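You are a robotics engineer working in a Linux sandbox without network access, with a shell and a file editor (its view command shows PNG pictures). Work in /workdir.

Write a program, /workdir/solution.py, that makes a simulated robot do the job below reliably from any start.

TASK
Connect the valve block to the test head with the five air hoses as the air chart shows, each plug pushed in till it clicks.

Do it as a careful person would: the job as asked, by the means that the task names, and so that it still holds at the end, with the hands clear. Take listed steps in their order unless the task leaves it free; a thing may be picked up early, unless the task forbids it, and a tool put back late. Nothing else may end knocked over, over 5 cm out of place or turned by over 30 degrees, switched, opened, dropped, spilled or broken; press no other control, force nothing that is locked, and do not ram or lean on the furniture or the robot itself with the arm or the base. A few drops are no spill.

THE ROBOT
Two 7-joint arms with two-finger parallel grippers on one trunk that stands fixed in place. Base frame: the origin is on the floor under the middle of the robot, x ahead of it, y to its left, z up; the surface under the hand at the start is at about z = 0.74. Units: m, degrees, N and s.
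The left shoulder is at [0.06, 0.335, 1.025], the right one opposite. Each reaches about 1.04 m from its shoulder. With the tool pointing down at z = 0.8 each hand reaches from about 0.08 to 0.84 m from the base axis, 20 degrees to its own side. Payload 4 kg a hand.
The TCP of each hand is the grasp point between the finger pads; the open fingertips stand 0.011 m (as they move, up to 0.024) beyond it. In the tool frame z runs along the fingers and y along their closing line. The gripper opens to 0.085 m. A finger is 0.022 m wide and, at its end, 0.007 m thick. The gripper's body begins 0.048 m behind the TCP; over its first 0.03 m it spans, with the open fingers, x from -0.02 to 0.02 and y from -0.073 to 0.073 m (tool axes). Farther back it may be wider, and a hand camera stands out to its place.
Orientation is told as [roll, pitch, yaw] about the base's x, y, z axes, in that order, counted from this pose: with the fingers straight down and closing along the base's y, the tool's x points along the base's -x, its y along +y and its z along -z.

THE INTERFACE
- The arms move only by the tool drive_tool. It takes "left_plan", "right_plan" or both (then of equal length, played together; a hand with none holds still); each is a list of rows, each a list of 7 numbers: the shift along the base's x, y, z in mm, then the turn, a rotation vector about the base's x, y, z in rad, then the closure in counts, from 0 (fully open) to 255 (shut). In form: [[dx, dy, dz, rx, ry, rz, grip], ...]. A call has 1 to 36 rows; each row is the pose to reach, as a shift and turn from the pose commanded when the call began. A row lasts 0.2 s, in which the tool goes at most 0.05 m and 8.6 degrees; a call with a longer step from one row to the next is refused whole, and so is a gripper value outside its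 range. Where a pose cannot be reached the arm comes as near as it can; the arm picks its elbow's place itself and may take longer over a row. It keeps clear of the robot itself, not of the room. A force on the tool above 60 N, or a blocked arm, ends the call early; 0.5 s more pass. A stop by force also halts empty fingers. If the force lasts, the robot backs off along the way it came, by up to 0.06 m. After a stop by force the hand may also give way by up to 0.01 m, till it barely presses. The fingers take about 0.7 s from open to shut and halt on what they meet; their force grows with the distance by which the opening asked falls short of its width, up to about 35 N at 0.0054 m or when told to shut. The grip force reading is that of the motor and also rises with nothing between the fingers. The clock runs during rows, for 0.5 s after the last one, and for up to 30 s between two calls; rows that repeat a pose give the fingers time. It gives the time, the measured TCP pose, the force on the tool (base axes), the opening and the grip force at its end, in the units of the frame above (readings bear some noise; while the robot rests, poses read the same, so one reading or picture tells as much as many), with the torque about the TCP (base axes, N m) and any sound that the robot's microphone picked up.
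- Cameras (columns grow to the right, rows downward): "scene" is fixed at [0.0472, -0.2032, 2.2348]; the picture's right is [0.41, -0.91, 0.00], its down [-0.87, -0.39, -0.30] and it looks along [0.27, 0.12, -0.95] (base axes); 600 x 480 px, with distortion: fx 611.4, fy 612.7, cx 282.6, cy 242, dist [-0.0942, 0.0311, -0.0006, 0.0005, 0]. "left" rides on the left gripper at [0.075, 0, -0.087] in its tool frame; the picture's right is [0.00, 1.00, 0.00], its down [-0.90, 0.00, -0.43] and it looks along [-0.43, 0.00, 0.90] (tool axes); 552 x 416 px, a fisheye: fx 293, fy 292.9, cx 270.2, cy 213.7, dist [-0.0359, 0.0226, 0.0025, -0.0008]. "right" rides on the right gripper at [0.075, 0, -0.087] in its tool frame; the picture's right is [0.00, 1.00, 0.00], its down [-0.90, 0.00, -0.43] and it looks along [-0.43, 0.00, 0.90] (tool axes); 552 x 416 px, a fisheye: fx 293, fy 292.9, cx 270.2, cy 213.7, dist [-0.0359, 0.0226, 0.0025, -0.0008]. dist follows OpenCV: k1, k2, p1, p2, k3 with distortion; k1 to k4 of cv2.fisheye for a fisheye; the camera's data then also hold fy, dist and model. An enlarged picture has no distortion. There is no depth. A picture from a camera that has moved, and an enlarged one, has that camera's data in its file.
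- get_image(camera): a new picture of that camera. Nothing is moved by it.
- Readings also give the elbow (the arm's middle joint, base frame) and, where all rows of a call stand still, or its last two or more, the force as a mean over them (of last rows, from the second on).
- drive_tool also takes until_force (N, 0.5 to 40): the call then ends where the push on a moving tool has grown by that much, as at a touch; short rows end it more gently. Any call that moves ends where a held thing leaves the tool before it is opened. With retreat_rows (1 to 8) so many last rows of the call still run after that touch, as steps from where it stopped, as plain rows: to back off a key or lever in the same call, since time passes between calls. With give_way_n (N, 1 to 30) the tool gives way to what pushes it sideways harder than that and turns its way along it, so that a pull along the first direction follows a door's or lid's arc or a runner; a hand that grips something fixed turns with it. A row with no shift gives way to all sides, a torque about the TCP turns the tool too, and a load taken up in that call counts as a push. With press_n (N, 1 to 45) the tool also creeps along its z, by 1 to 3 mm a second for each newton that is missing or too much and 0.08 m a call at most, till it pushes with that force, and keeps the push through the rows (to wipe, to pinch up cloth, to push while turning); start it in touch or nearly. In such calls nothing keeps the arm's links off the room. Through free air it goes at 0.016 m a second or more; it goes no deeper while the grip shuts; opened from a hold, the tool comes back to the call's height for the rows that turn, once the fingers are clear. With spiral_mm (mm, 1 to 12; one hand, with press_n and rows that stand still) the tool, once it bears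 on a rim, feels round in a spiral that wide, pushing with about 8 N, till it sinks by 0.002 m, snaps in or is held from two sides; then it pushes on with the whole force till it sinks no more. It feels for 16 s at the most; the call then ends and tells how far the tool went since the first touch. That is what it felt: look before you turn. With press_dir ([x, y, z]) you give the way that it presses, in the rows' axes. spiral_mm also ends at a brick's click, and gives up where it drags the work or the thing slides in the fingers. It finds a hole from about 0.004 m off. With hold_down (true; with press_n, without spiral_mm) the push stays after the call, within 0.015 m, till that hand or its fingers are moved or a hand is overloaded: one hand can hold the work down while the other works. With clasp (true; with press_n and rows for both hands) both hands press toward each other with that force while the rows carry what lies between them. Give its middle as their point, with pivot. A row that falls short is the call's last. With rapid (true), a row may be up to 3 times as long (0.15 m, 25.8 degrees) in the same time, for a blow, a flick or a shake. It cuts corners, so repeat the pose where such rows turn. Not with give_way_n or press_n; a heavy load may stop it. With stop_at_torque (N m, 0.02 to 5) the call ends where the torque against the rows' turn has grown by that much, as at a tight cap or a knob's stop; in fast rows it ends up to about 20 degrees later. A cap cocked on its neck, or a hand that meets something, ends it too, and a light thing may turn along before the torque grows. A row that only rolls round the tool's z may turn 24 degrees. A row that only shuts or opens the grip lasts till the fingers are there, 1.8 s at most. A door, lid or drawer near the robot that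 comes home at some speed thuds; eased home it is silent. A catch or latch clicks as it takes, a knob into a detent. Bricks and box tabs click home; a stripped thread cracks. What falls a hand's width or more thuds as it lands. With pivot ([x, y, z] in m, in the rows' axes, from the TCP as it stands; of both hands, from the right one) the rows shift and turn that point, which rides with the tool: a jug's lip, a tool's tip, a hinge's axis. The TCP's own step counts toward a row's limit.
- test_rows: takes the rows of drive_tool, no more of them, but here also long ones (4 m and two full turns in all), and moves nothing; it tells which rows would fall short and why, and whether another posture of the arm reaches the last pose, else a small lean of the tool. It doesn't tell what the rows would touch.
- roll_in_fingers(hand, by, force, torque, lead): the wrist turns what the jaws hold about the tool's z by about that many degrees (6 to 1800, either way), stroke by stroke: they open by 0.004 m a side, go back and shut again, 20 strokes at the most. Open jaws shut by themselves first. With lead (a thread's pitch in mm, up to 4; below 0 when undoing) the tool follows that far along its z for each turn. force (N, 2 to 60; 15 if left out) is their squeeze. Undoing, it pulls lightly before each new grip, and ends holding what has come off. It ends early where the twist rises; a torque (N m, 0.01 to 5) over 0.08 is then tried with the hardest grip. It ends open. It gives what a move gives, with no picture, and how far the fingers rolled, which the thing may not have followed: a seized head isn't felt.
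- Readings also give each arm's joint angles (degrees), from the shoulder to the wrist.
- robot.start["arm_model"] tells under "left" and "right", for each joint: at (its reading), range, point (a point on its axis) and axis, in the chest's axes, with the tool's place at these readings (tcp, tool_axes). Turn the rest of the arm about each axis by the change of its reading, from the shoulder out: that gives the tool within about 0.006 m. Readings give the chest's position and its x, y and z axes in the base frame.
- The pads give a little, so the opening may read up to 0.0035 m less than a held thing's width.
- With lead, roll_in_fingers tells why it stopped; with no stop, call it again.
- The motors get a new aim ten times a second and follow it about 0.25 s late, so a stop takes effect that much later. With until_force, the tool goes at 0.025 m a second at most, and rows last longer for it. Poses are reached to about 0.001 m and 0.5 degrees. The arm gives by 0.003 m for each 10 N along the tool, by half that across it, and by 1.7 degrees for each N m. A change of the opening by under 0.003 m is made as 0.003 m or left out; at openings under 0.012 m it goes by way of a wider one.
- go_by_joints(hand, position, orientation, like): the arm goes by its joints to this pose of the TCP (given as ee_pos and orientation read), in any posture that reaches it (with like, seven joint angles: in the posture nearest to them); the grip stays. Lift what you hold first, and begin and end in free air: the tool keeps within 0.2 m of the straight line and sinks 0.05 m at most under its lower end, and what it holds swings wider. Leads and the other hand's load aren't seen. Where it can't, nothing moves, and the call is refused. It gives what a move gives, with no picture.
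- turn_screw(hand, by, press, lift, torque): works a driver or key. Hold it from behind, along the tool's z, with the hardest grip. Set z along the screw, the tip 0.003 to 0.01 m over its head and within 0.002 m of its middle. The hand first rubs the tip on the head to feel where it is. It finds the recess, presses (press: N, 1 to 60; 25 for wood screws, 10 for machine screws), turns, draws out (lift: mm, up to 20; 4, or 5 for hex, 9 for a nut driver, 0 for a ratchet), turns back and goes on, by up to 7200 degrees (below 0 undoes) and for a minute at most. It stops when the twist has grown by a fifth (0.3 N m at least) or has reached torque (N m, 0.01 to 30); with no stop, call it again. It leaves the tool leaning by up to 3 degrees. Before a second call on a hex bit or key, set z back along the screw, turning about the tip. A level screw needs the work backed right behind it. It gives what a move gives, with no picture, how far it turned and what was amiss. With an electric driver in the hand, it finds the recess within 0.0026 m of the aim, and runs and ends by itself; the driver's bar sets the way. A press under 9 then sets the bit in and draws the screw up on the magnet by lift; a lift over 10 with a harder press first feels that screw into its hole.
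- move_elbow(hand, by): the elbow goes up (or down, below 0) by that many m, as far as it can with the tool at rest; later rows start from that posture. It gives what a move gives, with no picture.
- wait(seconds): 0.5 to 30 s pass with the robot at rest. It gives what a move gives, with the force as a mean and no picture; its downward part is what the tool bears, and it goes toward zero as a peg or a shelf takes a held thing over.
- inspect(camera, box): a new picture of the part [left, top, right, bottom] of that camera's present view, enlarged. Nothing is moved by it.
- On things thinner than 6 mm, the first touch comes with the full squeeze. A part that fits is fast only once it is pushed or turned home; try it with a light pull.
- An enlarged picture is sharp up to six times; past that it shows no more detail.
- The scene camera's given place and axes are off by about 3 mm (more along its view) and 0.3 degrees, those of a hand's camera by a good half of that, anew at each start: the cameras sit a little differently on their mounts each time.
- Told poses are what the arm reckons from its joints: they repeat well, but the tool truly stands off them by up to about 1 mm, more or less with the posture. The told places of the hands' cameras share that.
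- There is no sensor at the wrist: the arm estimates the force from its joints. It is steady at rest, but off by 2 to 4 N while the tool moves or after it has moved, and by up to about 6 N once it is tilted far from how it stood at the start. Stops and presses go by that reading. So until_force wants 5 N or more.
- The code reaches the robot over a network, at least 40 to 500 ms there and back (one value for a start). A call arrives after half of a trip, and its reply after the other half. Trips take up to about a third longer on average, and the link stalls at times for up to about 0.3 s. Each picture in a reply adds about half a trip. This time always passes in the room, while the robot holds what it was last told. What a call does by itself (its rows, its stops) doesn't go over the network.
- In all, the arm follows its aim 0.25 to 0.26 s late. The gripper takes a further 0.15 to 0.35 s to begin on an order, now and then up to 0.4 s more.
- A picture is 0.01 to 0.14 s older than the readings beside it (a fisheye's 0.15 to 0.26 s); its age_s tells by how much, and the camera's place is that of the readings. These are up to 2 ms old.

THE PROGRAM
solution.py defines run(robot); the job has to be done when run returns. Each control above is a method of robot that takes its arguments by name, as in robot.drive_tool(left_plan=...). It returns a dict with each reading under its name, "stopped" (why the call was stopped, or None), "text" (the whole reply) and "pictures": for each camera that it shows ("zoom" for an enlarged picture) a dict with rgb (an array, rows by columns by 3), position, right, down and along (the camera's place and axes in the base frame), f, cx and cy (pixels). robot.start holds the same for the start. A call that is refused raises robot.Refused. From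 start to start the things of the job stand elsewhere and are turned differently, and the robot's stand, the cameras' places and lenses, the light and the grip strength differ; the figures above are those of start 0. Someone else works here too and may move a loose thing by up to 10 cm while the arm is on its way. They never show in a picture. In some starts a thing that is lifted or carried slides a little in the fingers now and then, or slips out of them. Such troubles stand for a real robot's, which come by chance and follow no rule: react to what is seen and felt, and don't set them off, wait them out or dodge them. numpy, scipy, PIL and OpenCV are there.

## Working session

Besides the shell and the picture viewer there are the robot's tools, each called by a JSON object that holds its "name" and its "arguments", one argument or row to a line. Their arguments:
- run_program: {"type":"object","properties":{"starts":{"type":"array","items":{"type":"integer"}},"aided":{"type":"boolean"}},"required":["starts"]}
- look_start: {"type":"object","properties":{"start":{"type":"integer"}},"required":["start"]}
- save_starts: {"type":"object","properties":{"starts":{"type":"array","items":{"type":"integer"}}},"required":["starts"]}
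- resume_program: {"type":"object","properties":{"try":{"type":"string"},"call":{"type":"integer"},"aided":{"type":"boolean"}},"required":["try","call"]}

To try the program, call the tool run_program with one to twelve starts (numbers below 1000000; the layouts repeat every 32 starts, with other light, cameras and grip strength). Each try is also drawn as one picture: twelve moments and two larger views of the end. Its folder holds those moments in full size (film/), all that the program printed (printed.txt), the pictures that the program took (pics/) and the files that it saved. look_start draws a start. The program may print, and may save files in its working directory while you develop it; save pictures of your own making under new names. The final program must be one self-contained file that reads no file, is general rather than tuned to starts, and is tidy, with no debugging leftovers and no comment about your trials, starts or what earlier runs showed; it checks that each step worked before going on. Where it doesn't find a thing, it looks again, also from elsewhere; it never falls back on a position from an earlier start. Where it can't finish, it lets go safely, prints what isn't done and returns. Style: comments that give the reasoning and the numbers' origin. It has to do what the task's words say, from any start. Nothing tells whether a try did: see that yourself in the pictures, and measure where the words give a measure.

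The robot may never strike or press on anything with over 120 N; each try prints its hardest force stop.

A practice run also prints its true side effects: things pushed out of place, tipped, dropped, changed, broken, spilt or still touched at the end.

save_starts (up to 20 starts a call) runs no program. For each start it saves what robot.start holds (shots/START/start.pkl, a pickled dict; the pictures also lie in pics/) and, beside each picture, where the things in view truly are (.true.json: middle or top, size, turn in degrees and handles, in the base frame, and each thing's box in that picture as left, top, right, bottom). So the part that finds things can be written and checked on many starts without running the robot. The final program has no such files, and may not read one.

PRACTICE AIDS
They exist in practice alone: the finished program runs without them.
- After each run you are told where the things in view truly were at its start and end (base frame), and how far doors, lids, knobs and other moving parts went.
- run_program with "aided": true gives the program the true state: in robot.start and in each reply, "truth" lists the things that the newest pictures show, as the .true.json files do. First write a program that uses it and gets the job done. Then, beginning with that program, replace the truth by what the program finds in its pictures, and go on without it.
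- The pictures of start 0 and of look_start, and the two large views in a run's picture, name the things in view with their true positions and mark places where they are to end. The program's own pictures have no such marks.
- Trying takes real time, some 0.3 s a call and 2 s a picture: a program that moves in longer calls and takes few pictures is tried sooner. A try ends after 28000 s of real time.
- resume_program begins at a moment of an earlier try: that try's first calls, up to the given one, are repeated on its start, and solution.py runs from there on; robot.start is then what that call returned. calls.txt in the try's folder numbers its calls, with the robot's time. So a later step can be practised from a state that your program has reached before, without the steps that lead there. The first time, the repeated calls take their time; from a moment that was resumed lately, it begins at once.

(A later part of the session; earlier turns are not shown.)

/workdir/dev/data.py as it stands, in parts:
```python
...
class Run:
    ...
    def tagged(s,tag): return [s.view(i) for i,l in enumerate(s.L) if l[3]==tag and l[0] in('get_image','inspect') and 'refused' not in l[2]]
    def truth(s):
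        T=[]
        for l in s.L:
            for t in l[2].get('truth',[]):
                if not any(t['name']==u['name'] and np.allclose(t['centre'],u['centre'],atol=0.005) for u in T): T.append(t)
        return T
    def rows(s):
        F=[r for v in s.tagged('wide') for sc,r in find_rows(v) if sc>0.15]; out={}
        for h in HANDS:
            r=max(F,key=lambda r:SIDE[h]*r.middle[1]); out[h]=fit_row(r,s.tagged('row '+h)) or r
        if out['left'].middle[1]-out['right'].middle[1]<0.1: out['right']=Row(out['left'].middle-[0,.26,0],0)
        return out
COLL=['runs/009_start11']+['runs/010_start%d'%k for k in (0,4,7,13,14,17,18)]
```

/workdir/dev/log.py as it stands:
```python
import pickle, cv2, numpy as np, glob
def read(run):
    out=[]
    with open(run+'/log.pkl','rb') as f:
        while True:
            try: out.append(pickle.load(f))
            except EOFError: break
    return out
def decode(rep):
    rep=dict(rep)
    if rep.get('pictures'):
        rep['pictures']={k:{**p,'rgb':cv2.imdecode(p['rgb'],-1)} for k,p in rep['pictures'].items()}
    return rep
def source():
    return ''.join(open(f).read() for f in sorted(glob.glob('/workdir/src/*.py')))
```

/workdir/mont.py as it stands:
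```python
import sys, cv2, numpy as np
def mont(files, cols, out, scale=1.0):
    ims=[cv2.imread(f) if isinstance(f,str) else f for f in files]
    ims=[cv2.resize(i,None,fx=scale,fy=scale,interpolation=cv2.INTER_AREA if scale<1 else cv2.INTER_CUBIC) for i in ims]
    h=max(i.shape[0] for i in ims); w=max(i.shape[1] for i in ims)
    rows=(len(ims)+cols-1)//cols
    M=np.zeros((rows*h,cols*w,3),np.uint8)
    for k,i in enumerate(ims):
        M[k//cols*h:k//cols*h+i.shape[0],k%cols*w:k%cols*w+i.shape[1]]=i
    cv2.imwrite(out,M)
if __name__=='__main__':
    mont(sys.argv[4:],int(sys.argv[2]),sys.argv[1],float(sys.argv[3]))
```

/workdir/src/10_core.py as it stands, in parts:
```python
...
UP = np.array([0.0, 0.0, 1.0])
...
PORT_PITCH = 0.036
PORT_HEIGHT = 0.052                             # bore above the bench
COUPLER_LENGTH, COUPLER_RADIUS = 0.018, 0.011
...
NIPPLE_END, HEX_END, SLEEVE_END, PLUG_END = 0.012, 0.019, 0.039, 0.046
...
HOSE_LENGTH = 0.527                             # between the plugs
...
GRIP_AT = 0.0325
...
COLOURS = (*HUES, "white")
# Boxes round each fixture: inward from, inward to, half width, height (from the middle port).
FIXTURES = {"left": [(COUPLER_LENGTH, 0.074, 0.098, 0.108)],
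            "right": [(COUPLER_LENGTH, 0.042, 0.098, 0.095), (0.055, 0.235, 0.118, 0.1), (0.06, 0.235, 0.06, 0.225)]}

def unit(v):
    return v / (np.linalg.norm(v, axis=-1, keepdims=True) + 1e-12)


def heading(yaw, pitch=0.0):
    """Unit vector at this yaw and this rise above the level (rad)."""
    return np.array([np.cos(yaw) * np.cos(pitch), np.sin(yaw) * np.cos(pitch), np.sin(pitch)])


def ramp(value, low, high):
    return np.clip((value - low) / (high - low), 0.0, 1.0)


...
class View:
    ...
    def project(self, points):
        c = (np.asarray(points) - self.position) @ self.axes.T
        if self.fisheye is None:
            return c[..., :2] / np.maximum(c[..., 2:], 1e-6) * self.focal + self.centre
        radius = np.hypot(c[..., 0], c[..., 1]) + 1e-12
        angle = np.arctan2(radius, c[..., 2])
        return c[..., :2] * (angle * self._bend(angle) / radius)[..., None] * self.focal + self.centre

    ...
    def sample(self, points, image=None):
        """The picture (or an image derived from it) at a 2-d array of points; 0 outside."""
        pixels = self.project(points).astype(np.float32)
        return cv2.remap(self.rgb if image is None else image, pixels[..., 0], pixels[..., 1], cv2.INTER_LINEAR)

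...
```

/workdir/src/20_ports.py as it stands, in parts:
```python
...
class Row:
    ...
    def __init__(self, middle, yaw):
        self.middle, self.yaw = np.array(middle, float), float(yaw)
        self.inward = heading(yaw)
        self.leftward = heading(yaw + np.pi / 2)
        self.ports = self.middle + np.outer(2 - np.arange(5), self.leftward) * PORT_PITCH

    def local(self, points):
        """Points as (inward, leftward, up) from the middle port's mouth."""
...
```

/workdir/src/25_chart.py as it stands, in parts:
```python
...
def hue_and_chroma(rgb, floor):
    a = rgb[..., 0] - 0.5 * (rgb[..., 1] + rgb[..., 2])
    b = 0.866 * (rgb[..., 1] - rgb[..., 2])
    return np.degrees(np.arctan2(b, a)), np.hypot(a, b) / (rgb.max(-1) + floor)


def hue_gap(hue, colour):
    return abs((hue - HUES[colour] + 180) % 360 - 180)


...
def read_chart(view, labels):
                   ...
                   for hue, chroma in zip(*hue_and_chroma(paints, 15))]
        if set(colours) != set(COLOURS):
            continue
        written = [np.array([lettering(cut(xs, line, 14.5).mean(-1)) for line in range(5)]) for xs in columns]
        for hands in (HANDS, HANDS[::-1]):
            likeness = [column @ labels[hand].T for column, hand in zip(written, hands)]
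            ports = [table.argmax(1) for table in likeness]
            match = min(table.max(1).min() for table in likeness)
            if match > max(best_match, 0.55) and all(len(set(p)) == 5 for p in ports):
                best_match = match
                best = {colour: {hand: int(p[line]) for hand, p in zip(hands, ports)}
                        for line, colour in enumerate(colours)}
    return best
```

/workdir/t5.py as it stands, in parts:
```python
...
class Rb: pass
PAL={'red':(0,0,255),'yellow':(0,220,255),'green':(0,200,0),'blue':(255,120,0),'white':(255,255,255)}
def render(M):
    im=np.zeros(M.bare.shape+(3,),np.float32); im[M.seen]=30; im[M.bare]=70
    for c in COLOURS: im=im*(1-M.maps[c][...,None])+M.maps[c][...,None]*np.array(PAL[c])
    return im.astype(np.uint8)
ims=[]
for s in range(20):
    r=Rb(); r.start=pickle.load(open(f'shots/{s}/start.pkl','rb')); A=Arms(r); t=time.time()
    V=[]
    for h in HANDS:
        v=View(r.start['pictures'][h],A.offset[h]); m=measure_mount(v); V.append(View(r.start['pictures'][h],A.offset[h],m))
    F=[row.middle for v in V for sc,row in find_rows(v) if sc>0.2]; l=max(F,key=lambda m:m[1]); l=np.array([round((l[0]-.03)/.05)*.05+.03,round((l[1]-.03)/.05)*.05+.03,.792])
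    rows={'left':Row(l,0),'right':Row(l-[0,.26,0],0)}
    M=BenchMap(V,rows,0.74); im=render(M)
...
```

View /workdir/view/a.png

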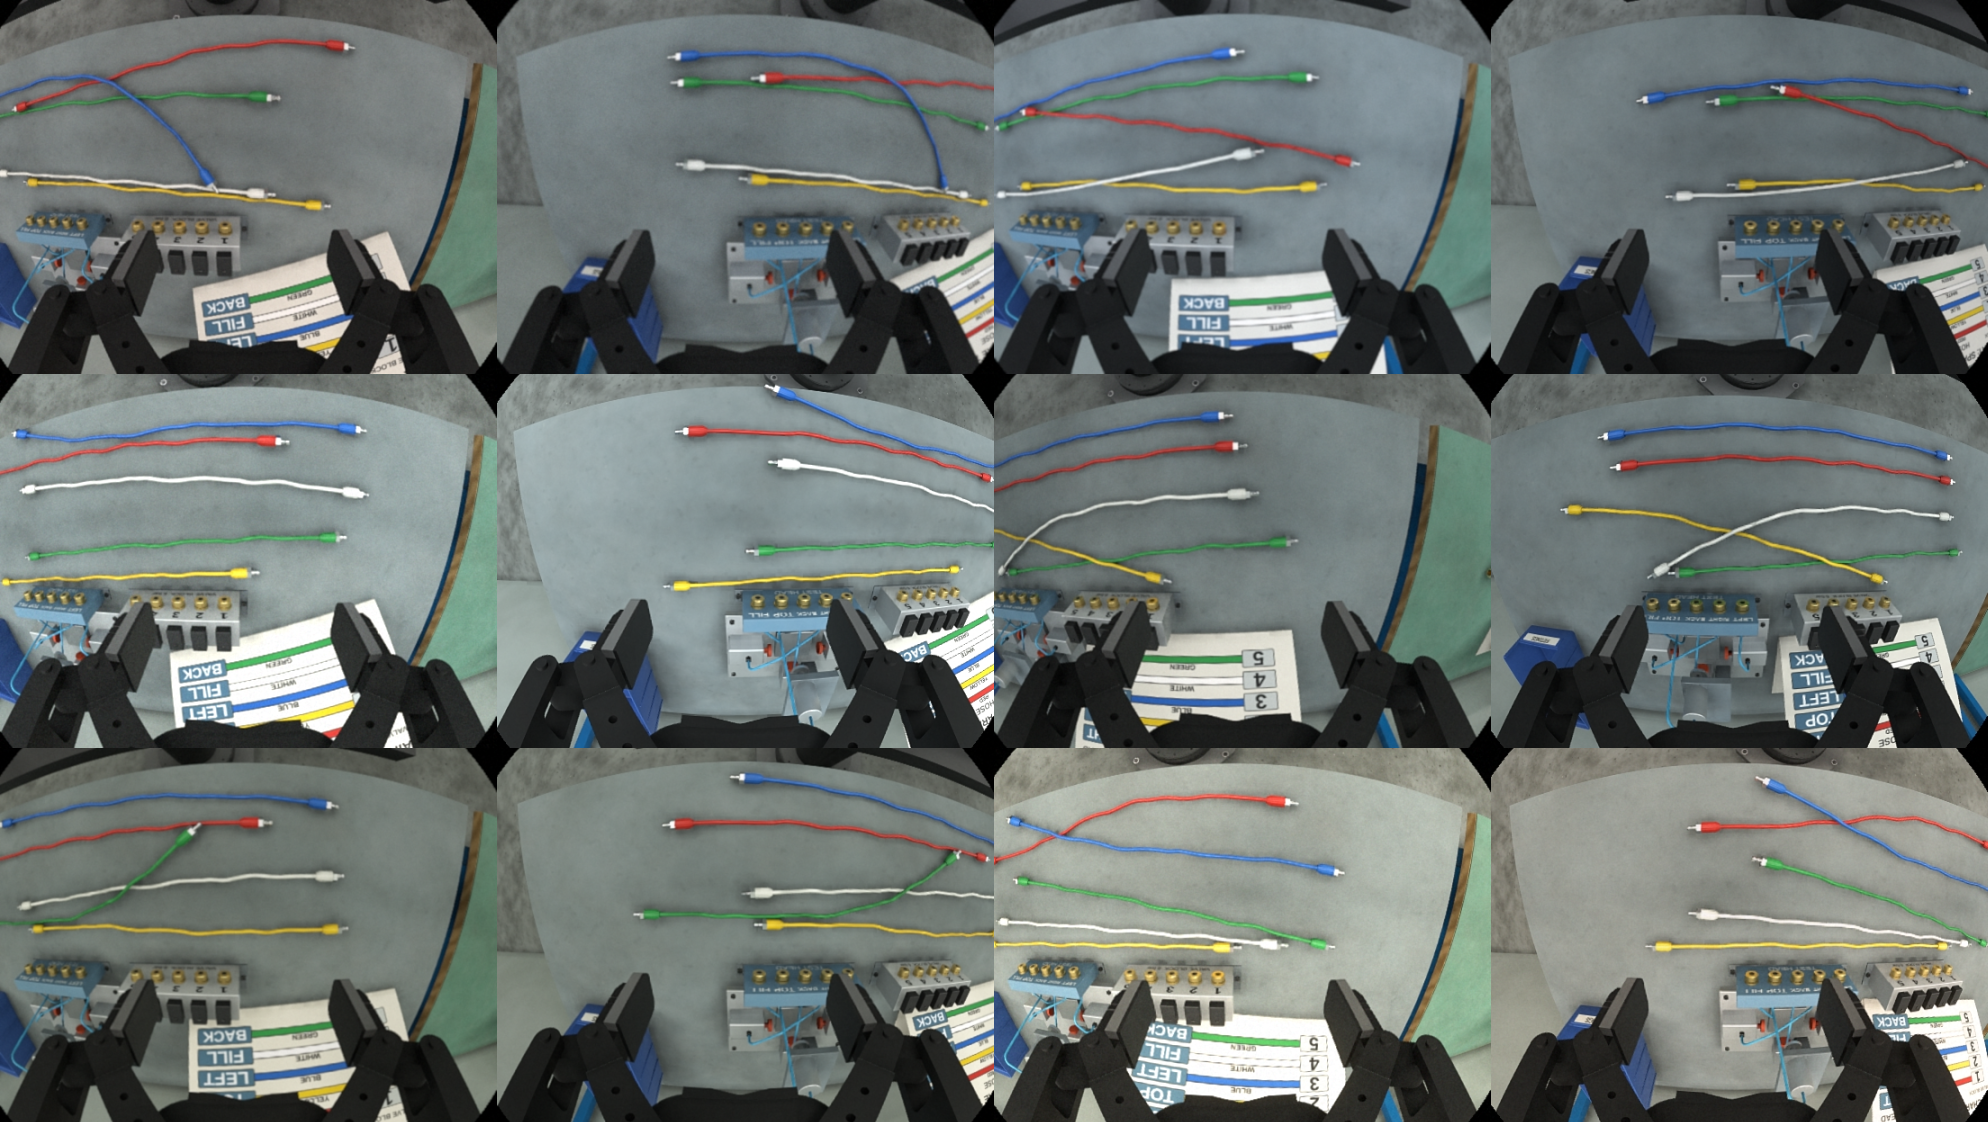

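```bash
cd /workdir; sed -i 's/max(best_match, 0.55)/max(best_match, 0.75)/' src/25_chart.py; cat > src/30_map.py <<'EOF'


# ======================================================================== the hoses on the bench

def colour_maps(rgb, bench):
    """For each hose colour, how surely (0 to 1) each pixel has it, given the bench's colour."""
    rgb = rgb / bench
    hue, chroma = hue_and_chroma(rgb, 0.12)             # hoses 0.5 to 0.8, the bench below 0.1
    # The limits lie about half way between bench and hose, so that blur doesn't widen a hose.
    limits = {"red": 0.42, "yellow": 0.38, "green": 0.28, "blue": 0.35}
    maps = {name: ramp(chroma, 0.6 * half, 1.4 * half) * ramp(hue_gap(hue, name), 32, 18)
            for name, half in limits.items()}
    maps["white"] = ramp(rgb.min(-1), 1.08, 1.3) * ramp(chroma, 0.3, 0.2)
    return {name: m.astype(np.float32) for name, m in maps.items()}


def bench_colour(rgb, usable, window):
    """The bare bench's colour at each pixel: medians over a window wider than hoses and plugs."""
    typical = np.median(rgb[usable], 0)
    level = np.where(usable, (rgb / typical).mean(-1), 1.0)
    shrink = max(1, window // 15)
    small = np.clip(128 * level[::shrink, ::shrink], 0, 255).astype(np.uint8)
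    smooth = cv2.GaussianBlur(cv2.medianBlur(small, 15).astype(np.float32), (0, 0), 1) / 128
    # Shadows must not make the lit bench beside them look white.
    return np.maximum(cv2.resize(smooth, level.shape[::-1]), 0.9)[..., None] * typical


def arc_lengths(curve):
    return np.r_[0, np.cumsum(np.linalg.norm(np.diff(curve, axis=0), axis=1))]


class Plug:
    """A plug's place: the point on its axis where it is gripped, and where its tip points."""

    def __init__(self, point, yaw, pitch=0.0, score=1.0):
        self.point, self.yaw, self.pitch, self.score = np.array(point, float), float(yaw), float(pitch), score
        self.axis = heading(yaw, pitch)

    def at(self, from_tip):
        return self.point + np.multiply.outer(GRIP_AT - np.asarray(from_tip), self.axis)


class Hose:
    """A hose on the map: its curve, and at each end of that the loose plug or None."""

    def __init__(self, colour, curve, plugs):
        self.colour, self.curve, self.plugs = colour, curve, plugs


class BenchMap:
    """The bench from above, put together from the hand cameras' wide pictures."""

    STEP = 0.0015

    def __init__(self, views, rows, bench_z, seated):
        self.z = bench_z + 0.006                        # between a hose's top and a plug's axis
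        self.middle = np.mean([row.middle for row in rows.values()], 0)
        self.origin = self.middle[:2] - [0.39, 0.66]
        cells = np.indices((int(0.51 / self.STEP), int(1.32 / self.STEP))).transpose(1, 2, 0)
        self.points = self.place(cells)
        self.maps = {name: np.zeros(cells.shape[:2], np.float32) for name in COLOURS}
        self.bare = np.zeros(cells.shape[:2], bool)
        nearest = np.full(cells.shape[:2], np.inf)
        ahead = self.points[..., 0] - self.middle[0]
        for view in views:
            usable = self.clear_sight(view, rows, bench_z, seated)
            rgb = view.sample(self.points)
            bench = bench_colour(rgb, usable & (ahead > -0.3), int(0.06 / self.STEP))
            maps = colour_maps(rgb, bench)
            # Wide patches that aren't bench (chart, bin, the next bench) are no hoses.
            typical = np.median(bench, (0, 1))
            odd = (sum(maps.values()) > 0.4) | (abs(np.log((rgb / typical).mean(-1) + 0.01)) > 0.3) & (ahead > 0)
            disc = cv2.getStructuringElement(cv2.MORPH_ELLIPSE, (21, 21))
            wide = cv2.morphologyEx((odd & usable).astype(np.uint8), cv2.MORPH_OPEN, disc)
            wide = (cv2.dilate(wide, disc) > 0) & (ahead > 0.02)
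            distance = np.linalg.norm(self.points - view.position, axis=-1)
            better = usable & (distance < nearest)
            nearest[better] = distance[better]
            self.bare[better] = ~(odd | wide)[better]
            for name in COLOURS:
                self.maps[name][better] = (maps[name] * ~wide)[better]
        self.seen = np.isfinite(nearest)

    def place(self, cells):
        flat = self.origin + np.asarray(cells) * self.STEP
        return np.concatenate([flat, np.full_like(flat[..., :1], self.z)], -1)

    def cell(self, points):
        cells = np.rint((np.asarray(points)[..., :2] - self.origin) / self.STEP).astype(int)
        return tuple(np.moveaxis(np.clip(cells, 0, np.array(self.bare.shape) - 1), -1, 0))

    def clear_sight(self, view, rows, bench_z, seated):
        """The cells that this picture shows, not hidden by open fingers, fixtures or seated plugs."""
        height, width = view.rgb.shape[:2]
        v, u = np.indices((height, width))
        free = (np.hypot(u - view.centre[0], v - view.centre[1]) < 280) & (v > 1) & (u > 1) & (u < width - 2)
        free &= (v < 240) | ((abs(u - view.centre[0]) < 75) & (v < 340))
        free = free.astype(np.uint8)
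        low, high = PORT_HEIGHT - COUPLER_RADIUS, PORT_HEIGHT + COUPLER_RADIUS
        for hand, row in rows.items():
            boxes = [(0.0, near, far, half, 0.0, top) for near, far, half, top in row.boxes]
            boxes += [((2 - port) * PORT_PITCH, -0.036 if (hand, port) in seated else 0.0, COUPLER_LENGTH,
                       COUPLER_RADIUS, low, high) for port in range(5)]
            for aside, near, far, half, foot, top in boxes:
                corners = [row.middle + a * row.inward + b * row.leftward + (bench_z + c - row.middle[2]) * UP
                           for a in (near - 0.002, far) for b in aside + np.linspace(-half, half, 7)
                           for c in (foot, top)]
                cv2.fillConvexPoly(free, cv2.convexHull(np.rint(view.project(corners)).astype(np.int32)), 0)
        return view.sample(self.points, free.astype(np.float32)) > 0.99

    def others(self, colour):
        return np.max([m for name, m in self.maps.items() if name != colour], 0)

    def plug_candidates(self, colour):
        """Places where this colour has a sleeve's shape: a wide end on a thin line."""
        own = self.maps[colour]
        others = np.max([m for name, m in self.maps.items() if name not in (colour, "white")], 0)
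        # A sleeve fills more of a 14 mm square than a hose does; try only the fullest places.
        mass = cv2.blur(own, (9, 9))
        cells = np.argwhere((mass > 0.4) & (mass > 0.8 * ndimage.maximum_filter(mass, 13)))
        cells = cells[np.argsort(-mass[tuple(cells.T)])[:1500]]
        points, yaws = self.place(cells), np.radians(np.arange(0, 360, 7.5))

        def mean(image, start, end, inner, outer, sides=(-1, 1)):
            along, across = np.meshgrid(GRIP_AT - np.arange(start, end, 0.003), np.outer(sides, [inner, outer]))
            shifts = np.multiply.outer(np.exp(1j * yaws), (along + 1j * across).ravel())
            return image[self.cell(points[:, None, None, :2] + np.stack([shifts.real, shifts.imag], -1))].mean(-1)

        score = (np.minimum(*[mean(own, HEX_END + 0.002, SLEEVE_END, 0.004, 0.006, [side]) for side in (-1, 1)])
                 - 0.6 * mean(own, HEX_END, PLUG_END, 0.011, 0.014)
                 - 0.6 * mean(own, PLUG_END + 0.002, PLUG_END + 0.016, 0.0055, 0.008)
                 + 0.4 * mean(np.maximum(own, 0.5 * others), PLUG_END, PLUG_END + 0.025, 0.0, 0.001) - 0.4)
        # Ahead of the sleeve the colour ends; but steel may shine white.
        if colour == "white":
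            score -= 0.5 * mean(own, 0.0, NIPPLE_END, 0.0045, 0.007) + 0.3 * mean(own, -0.012, -0.002, 0.0, 0.002)
        else:
            score -= 0.5 * mean(own, 0.007, HEX_END - 0.002, 0.002, 0.006)
        plugs = []
        for i in np.argsort(-score.max(1, initial=-1)):
            if score[i].max() < 0.15 or len(plugs) == 5:
                break
            if all(np.linalg.norm((points[i] - plug.point)[:2]) > 0.018 for plug in plugs):
                plugs.append(Plug(points[i] + 0.002 * UP, yaws[score[i].argmax()], score=score[i].max()))
        return plugs

    def trace(self, colour, loose_ends):
        """The hose of this colour, with as many of its loose plugs as show; None if it isn't seen.

        It is the cheapest path over its own colour from plug to plug. Other hoses and unseen
        cells may hide it, so they cost less than bare bench.
        """
        own = self.maps[colour]
        support = np.maximum(cv2.GaussianBlur(own, (0, 0), 1.0), 0.3 * np.maximum(self.others(colour), ~self.seen))
        cost = 1 / (0.02 + support[::2, ::2] ** 2)
        index = np.arange(cost.size).reshape(cost.shape)
        pairs = [(index[:, 1:], index[:, :-1], 1.0), (index[1:], index[:-1], 1.0),
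                 (index[1:, 1:], index[:-1, :-1], 1.414), (index[1:, :-1], index[:-1, 1:], 1.414)]
        a, b = (np.concatenate([pair[k].ravel() for pair in pairs]) for k in (0, 1))
        length = np.concatenate([np.full(pair[0].size, pair[2]) for pair in pairs])
        graph = sparse.csr_matrix((length * (cost.flat[a] + cost.flat[b]) / 2, (a, b)), (cost.size,) * 2)

        def node(point):
            return index[tuple(c // 2 for c in self.cell(point))]

        def curve_to(end, before):
            nodes = [end]
            while before[nodes[-1]] >= 0:
                nodes.append(before[nodes[-1]])
            curve = self.place(2 * np.column_stack(np.unravel_index(nodes[::-1], cost.shape)))
            return np.vstack([curve[:1], ndimage.gaussian_filter1d(curve, 2, axis=0, mode="nearest")[1:-1], curve[-1:]])

        def leaves(plug, curve):
            return ramp(-unit(curve[min(8, len(curve) - 1)] - curve[0]) @ plug.axis, 0.0, 0.7)

        plugs = self.plug_candidates(colour)
        best, best_score = None, 0.0
        for number, plug in enumerate(plugs):
            costs, before = csgraph.dijkstra(graph, False, node(plug.at(PLUG_END)), True, limit=1500)
            # With no second plug the hose ends at the farthest place that its colour leads to.
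            reached = np.flatnonzero((costs < 700) & (own[::2, ::2].ravel() > 0.6))
            options = [(node(other.at(PLUG_END)), other) for other in plugs[number + 1:] if loose_ends == 2]
            options += [(end, None) for end in reached[np.argsort(-costs[reached])][::max(1, len(reached) // 12)]]
            for end, other in options:
                curve = curve_to(end, before)
                if len(curve) < 15:
                    continue
                excess = arc_lengths(curve)[-1] - HOSE_LENGTH
                gaps = np.mean(support[self.cell(curve)] < 0.2) * len(curve) * 2 * self.STEP
                score = plug.score * leaves(plug, curve) - 10 * gaps
                if other is None:
                    score += 0.5 - abs(excess)
                else:
                    score += 0.5 + other.score * leaves(other, curve[::-1]) - 10 * max(abs(excess) - 0.025, 0)
                if score > best_score:
                    best, best_score = Hose(colour, curve, [plug, other]), score
        return best

    def lies_under(self, lower, upper):
        """Whether the first hose's colour gives way to the second's where their curves meet."""
        def with_plugs(hose):
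            return np.vstack([hose.curve] + [p.at(np.arange(HEX_END, PLUG_END, 0.003)) for p in hose.plugs if p])

        a, b = with_plugs(lower), with_plugs(upper)
        gaps = np.linalg.norm(a[:, None, :2] - b[:, :2], axis=-1)
        if gaps.min() > 0.0035:
            return False
        hidden = 1 - self.maps[lower.colour][self.cell(a[gaps.min(1) < 0.008])]
        whole = 1 - self.maps[upper.colour][self.cell(b[gaps.min(0) < 0.008])]
        return hidden.sum() > whole.sum() + 0.5
EOF
python3 - <<'EOF'
s=open('/workdir/src/20_ports.py').read()
s=s.replace('''        self.ports = self.middle + np.outer(2 - np.arange(5), self.leftward) * PORT_PITCH
''','''        self.ports = self.middle + np.outer(2 - np.arange(5), self.leftward) * PORT_PITCH
        self.boxes = []                                 # the fixture's bulk, once its kind is known
''')
open('/workdir/src/20_ports.py','w').write(s)
s=open('/workdir/src/10_core.py').read()
s=s.replace('''FIXTURES = {"left": [(COUPLER_LENGTH, 0.074, 0.098, 0.108)],
            "right": [(COUPLER_LENGTH, 0.042, 0.098, 0.095), (0.055, 0.235, 0.118, 0.1), (0.06, 0.235, 0.06, 0.225)]}''',
'''VALVE_BLOCK = [(COUPLER_LENGTH, 0.074, 0.098, 0.108), (COUPLER_LENGTH - 0.004, 0.06, 0.116, 0.008)]
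TEST_HEAD = [(COUPLER_LENGTH, 0.042, 0.098, 0.095), (COUPLER_LENGTH - 0.004, 0.05, 0.116, 0.008),
             (0.05, 0.235, 0.128, 0.02), (0.055, 0.235, 0.118, 0.1), (0.06, 0.235, 0.06, 0.225)]''')
open('/workdir/src/10_core.py','w').write(s)
s=open('/workdir/dev/data.py').read()
s=s.replace("        return out\nCOLL","        out['left'].boxes=VALVE_BLOCK; out['right'].boxes=TEST_HEAD\n        return out\nCOLL")
s+='''
PAL={'red':(0,0,255),'yellow':(0,220,255),'green':(0,200,0),'blue':(255,120,0),'white':(255,255,255)}
def render(M,H=()):
    im=np.zeros(M.bare.shape+(3,),np.float32); im[M.seen]=30; im[M.bare]=70
    for c in COLOURS: im=im*(1-M.maps[c][...,None])+M.maps[c][...,None]*np.array(PAL[c])
    im=im.astype(np.uint8)
    for h in H:
        if h is None: continue
        im[M.cell(h.curve)]=0
        for p in h.plugs:
            if p: a,b=M.cell(p.at(0.046)),M.cell(p.at(-0.01)); cv2.line(im,(int(a[1]),int(a[0])),(int(b[1]),int(b[0])),(255,0,255),1)
    return im[::-1,::-1].copy()
'''
open('/workdir/dev/data.py','w').write(s)
EOF
cat > t7.py <<'EOF'
exec(open('dev/data.py').read())
import time
ims=[]
for d in COLL:
    R=Run(d); rows=R.rows(); t=time.time(); M=BenchMap(R.tagged('survey'),rows,0.74,set()); t1=time.time()-t
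    H={c:M.trace(c,2) for c in COLOURS}; t2=time.time()-t; T=R.truth(); line=''
    for c in COLOURS:
        tr=[np.array(q['centre']) for q in T if q['name']==c+' hose plug']
        line+=' | '+c[0]+' %.3f'%arc_lengths(H[c].curve)[-1]
        for p in M.plug_candidates(c):
            e=min(np.linalg.norm((p.at(0.023)-q)[:2]) for q in tr)*1000
            line+=' %.2f(%s)%s'%(p.score,'%d'%e if e<12 else 'X','*' if any(q and np.allclose(q.point,p.point) for q in H[c].plugs) else '')
    print(d[-7:],line,'%.1f %.1fs'%(t1,t2),[(a,b) for a in COLOURS for b in COLOURS if a!=b and M.lies_under(H[a],H[b])])
    ims.append(render(M,H.values()))
mont(ims,2,'view/a.png',1.0)
EOF
python3 t7.py
```

```text
start11  | r 0.525 0.96(0)* 0.91(2)* | y 0.522 0.92(0)* 0.90(2)* | g 0.523 0.96(4)* 0.90(1)* | b 0.521 0.98(0)* 0.95(2)* 0.35(X) 0.27(X) 0.24(X) | w 0.529 0.97(1)* 0.94(2)* 0.30(X) 0.24(X) 0.19(X) 0.3 2.1s [('red', 'blue'), ('green', 'blue')]
_start0  | r 0.524 0.97(2)* 0.87(2)* | y 0.528 0.93(2)* 0.91(1)* | g 0.526 0.94(0)* 0.91(1)* | b 0.526 0.97(3)* 0.94(2)* 0.35(X) 0.16(X) | w 0.525 1.00(2)* 0.95(2)* 0.20(X) 0.19(X) 0.16(X) 0.2 1.7s [('yellow', 'white'), ('green', 'red')]
_start4  | r 0.525 0.98(2)* 0.95(1)* | y 0.525 0.97(4)* 0.88(3)* | g 0.525 0.97(1)* 0.96(2)* | b 0.523 0.96(1)* 0.96(0)* 0.34(X) 0.25(X) 0.23(X) | w 0.528 0.97(2)* 0.97(1)* 0.2 1.9s []
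_start7  | r 0.525 1.00(2)* 0.98(4)* | y 0.525 0.91(5)* 0.88(4)* 0.21(X) 0.19(X) | g 0.526 0.97(2)* 0.97(2)* | b 0.524 0.97(3)* 0.97(4)* 0.32(X) 0.29(X) | w 0.527 0.97(2)* 0.97(3)* 0.3 2.4s [('yellow', 'white'), ('green', 'yellow')]
start13  | r 0.521 0.99(1)* 0.97(2)* | y 0.521 0.98(3)* 0.89(1)* | g 0.522 0.98(0)* 0.88(5)* | b 0.522 0.95(1)* 0.92(3)* 0.43(X) 0.20(X) 0.15(X) | w 0.527 0.96(1)* 0.93(1)* 0.35(X) 0.3 2.7s [('white', 'green')]
start14  | r 0.523 0.98(3)* 0.91(3)* | y 0.523 0.79(1)* 0.68(4)* | g 0.523 0.97(2)* 0.93(1)* | b 0.523 0.97(1)* 0.95(2)* 0.42(X) 0.31(X) 0.26(X) | w 0.527 0.98(2)* 0.97(1)* 0.22(X) 0.3 1.9s [('red', 'blue')]
start17  | r 0.526 0.97(1)* 0.97(2)* | y 0.523 0.95(0)* 0.93(1)* | g 0.525 0.93(2)* 0.82(1)* | b 0.456 0.98(2)* 0.48(X) | w 0.524 1.00(2)* 0.98(0)* 0.3 2.1s [('yellow', 'blue'), ('green', 'blue'), ('white', 'blue')]
start18  | r 0.526 0.97(3)* 0.96(1)* | y 0.524 0.95(3)* 0.90(2)* | g 0.523 0.97(0)* 0.96(2)* | b 0.524 0.98(1)* 0.97(2)* 0.30(X) 0.17(X) | w 0.525 0.97(0)* 0.96(0)* 0.3 1.9s [('red', 'green'), ('green', 'yellow'), ('white', 'yellow')]
```

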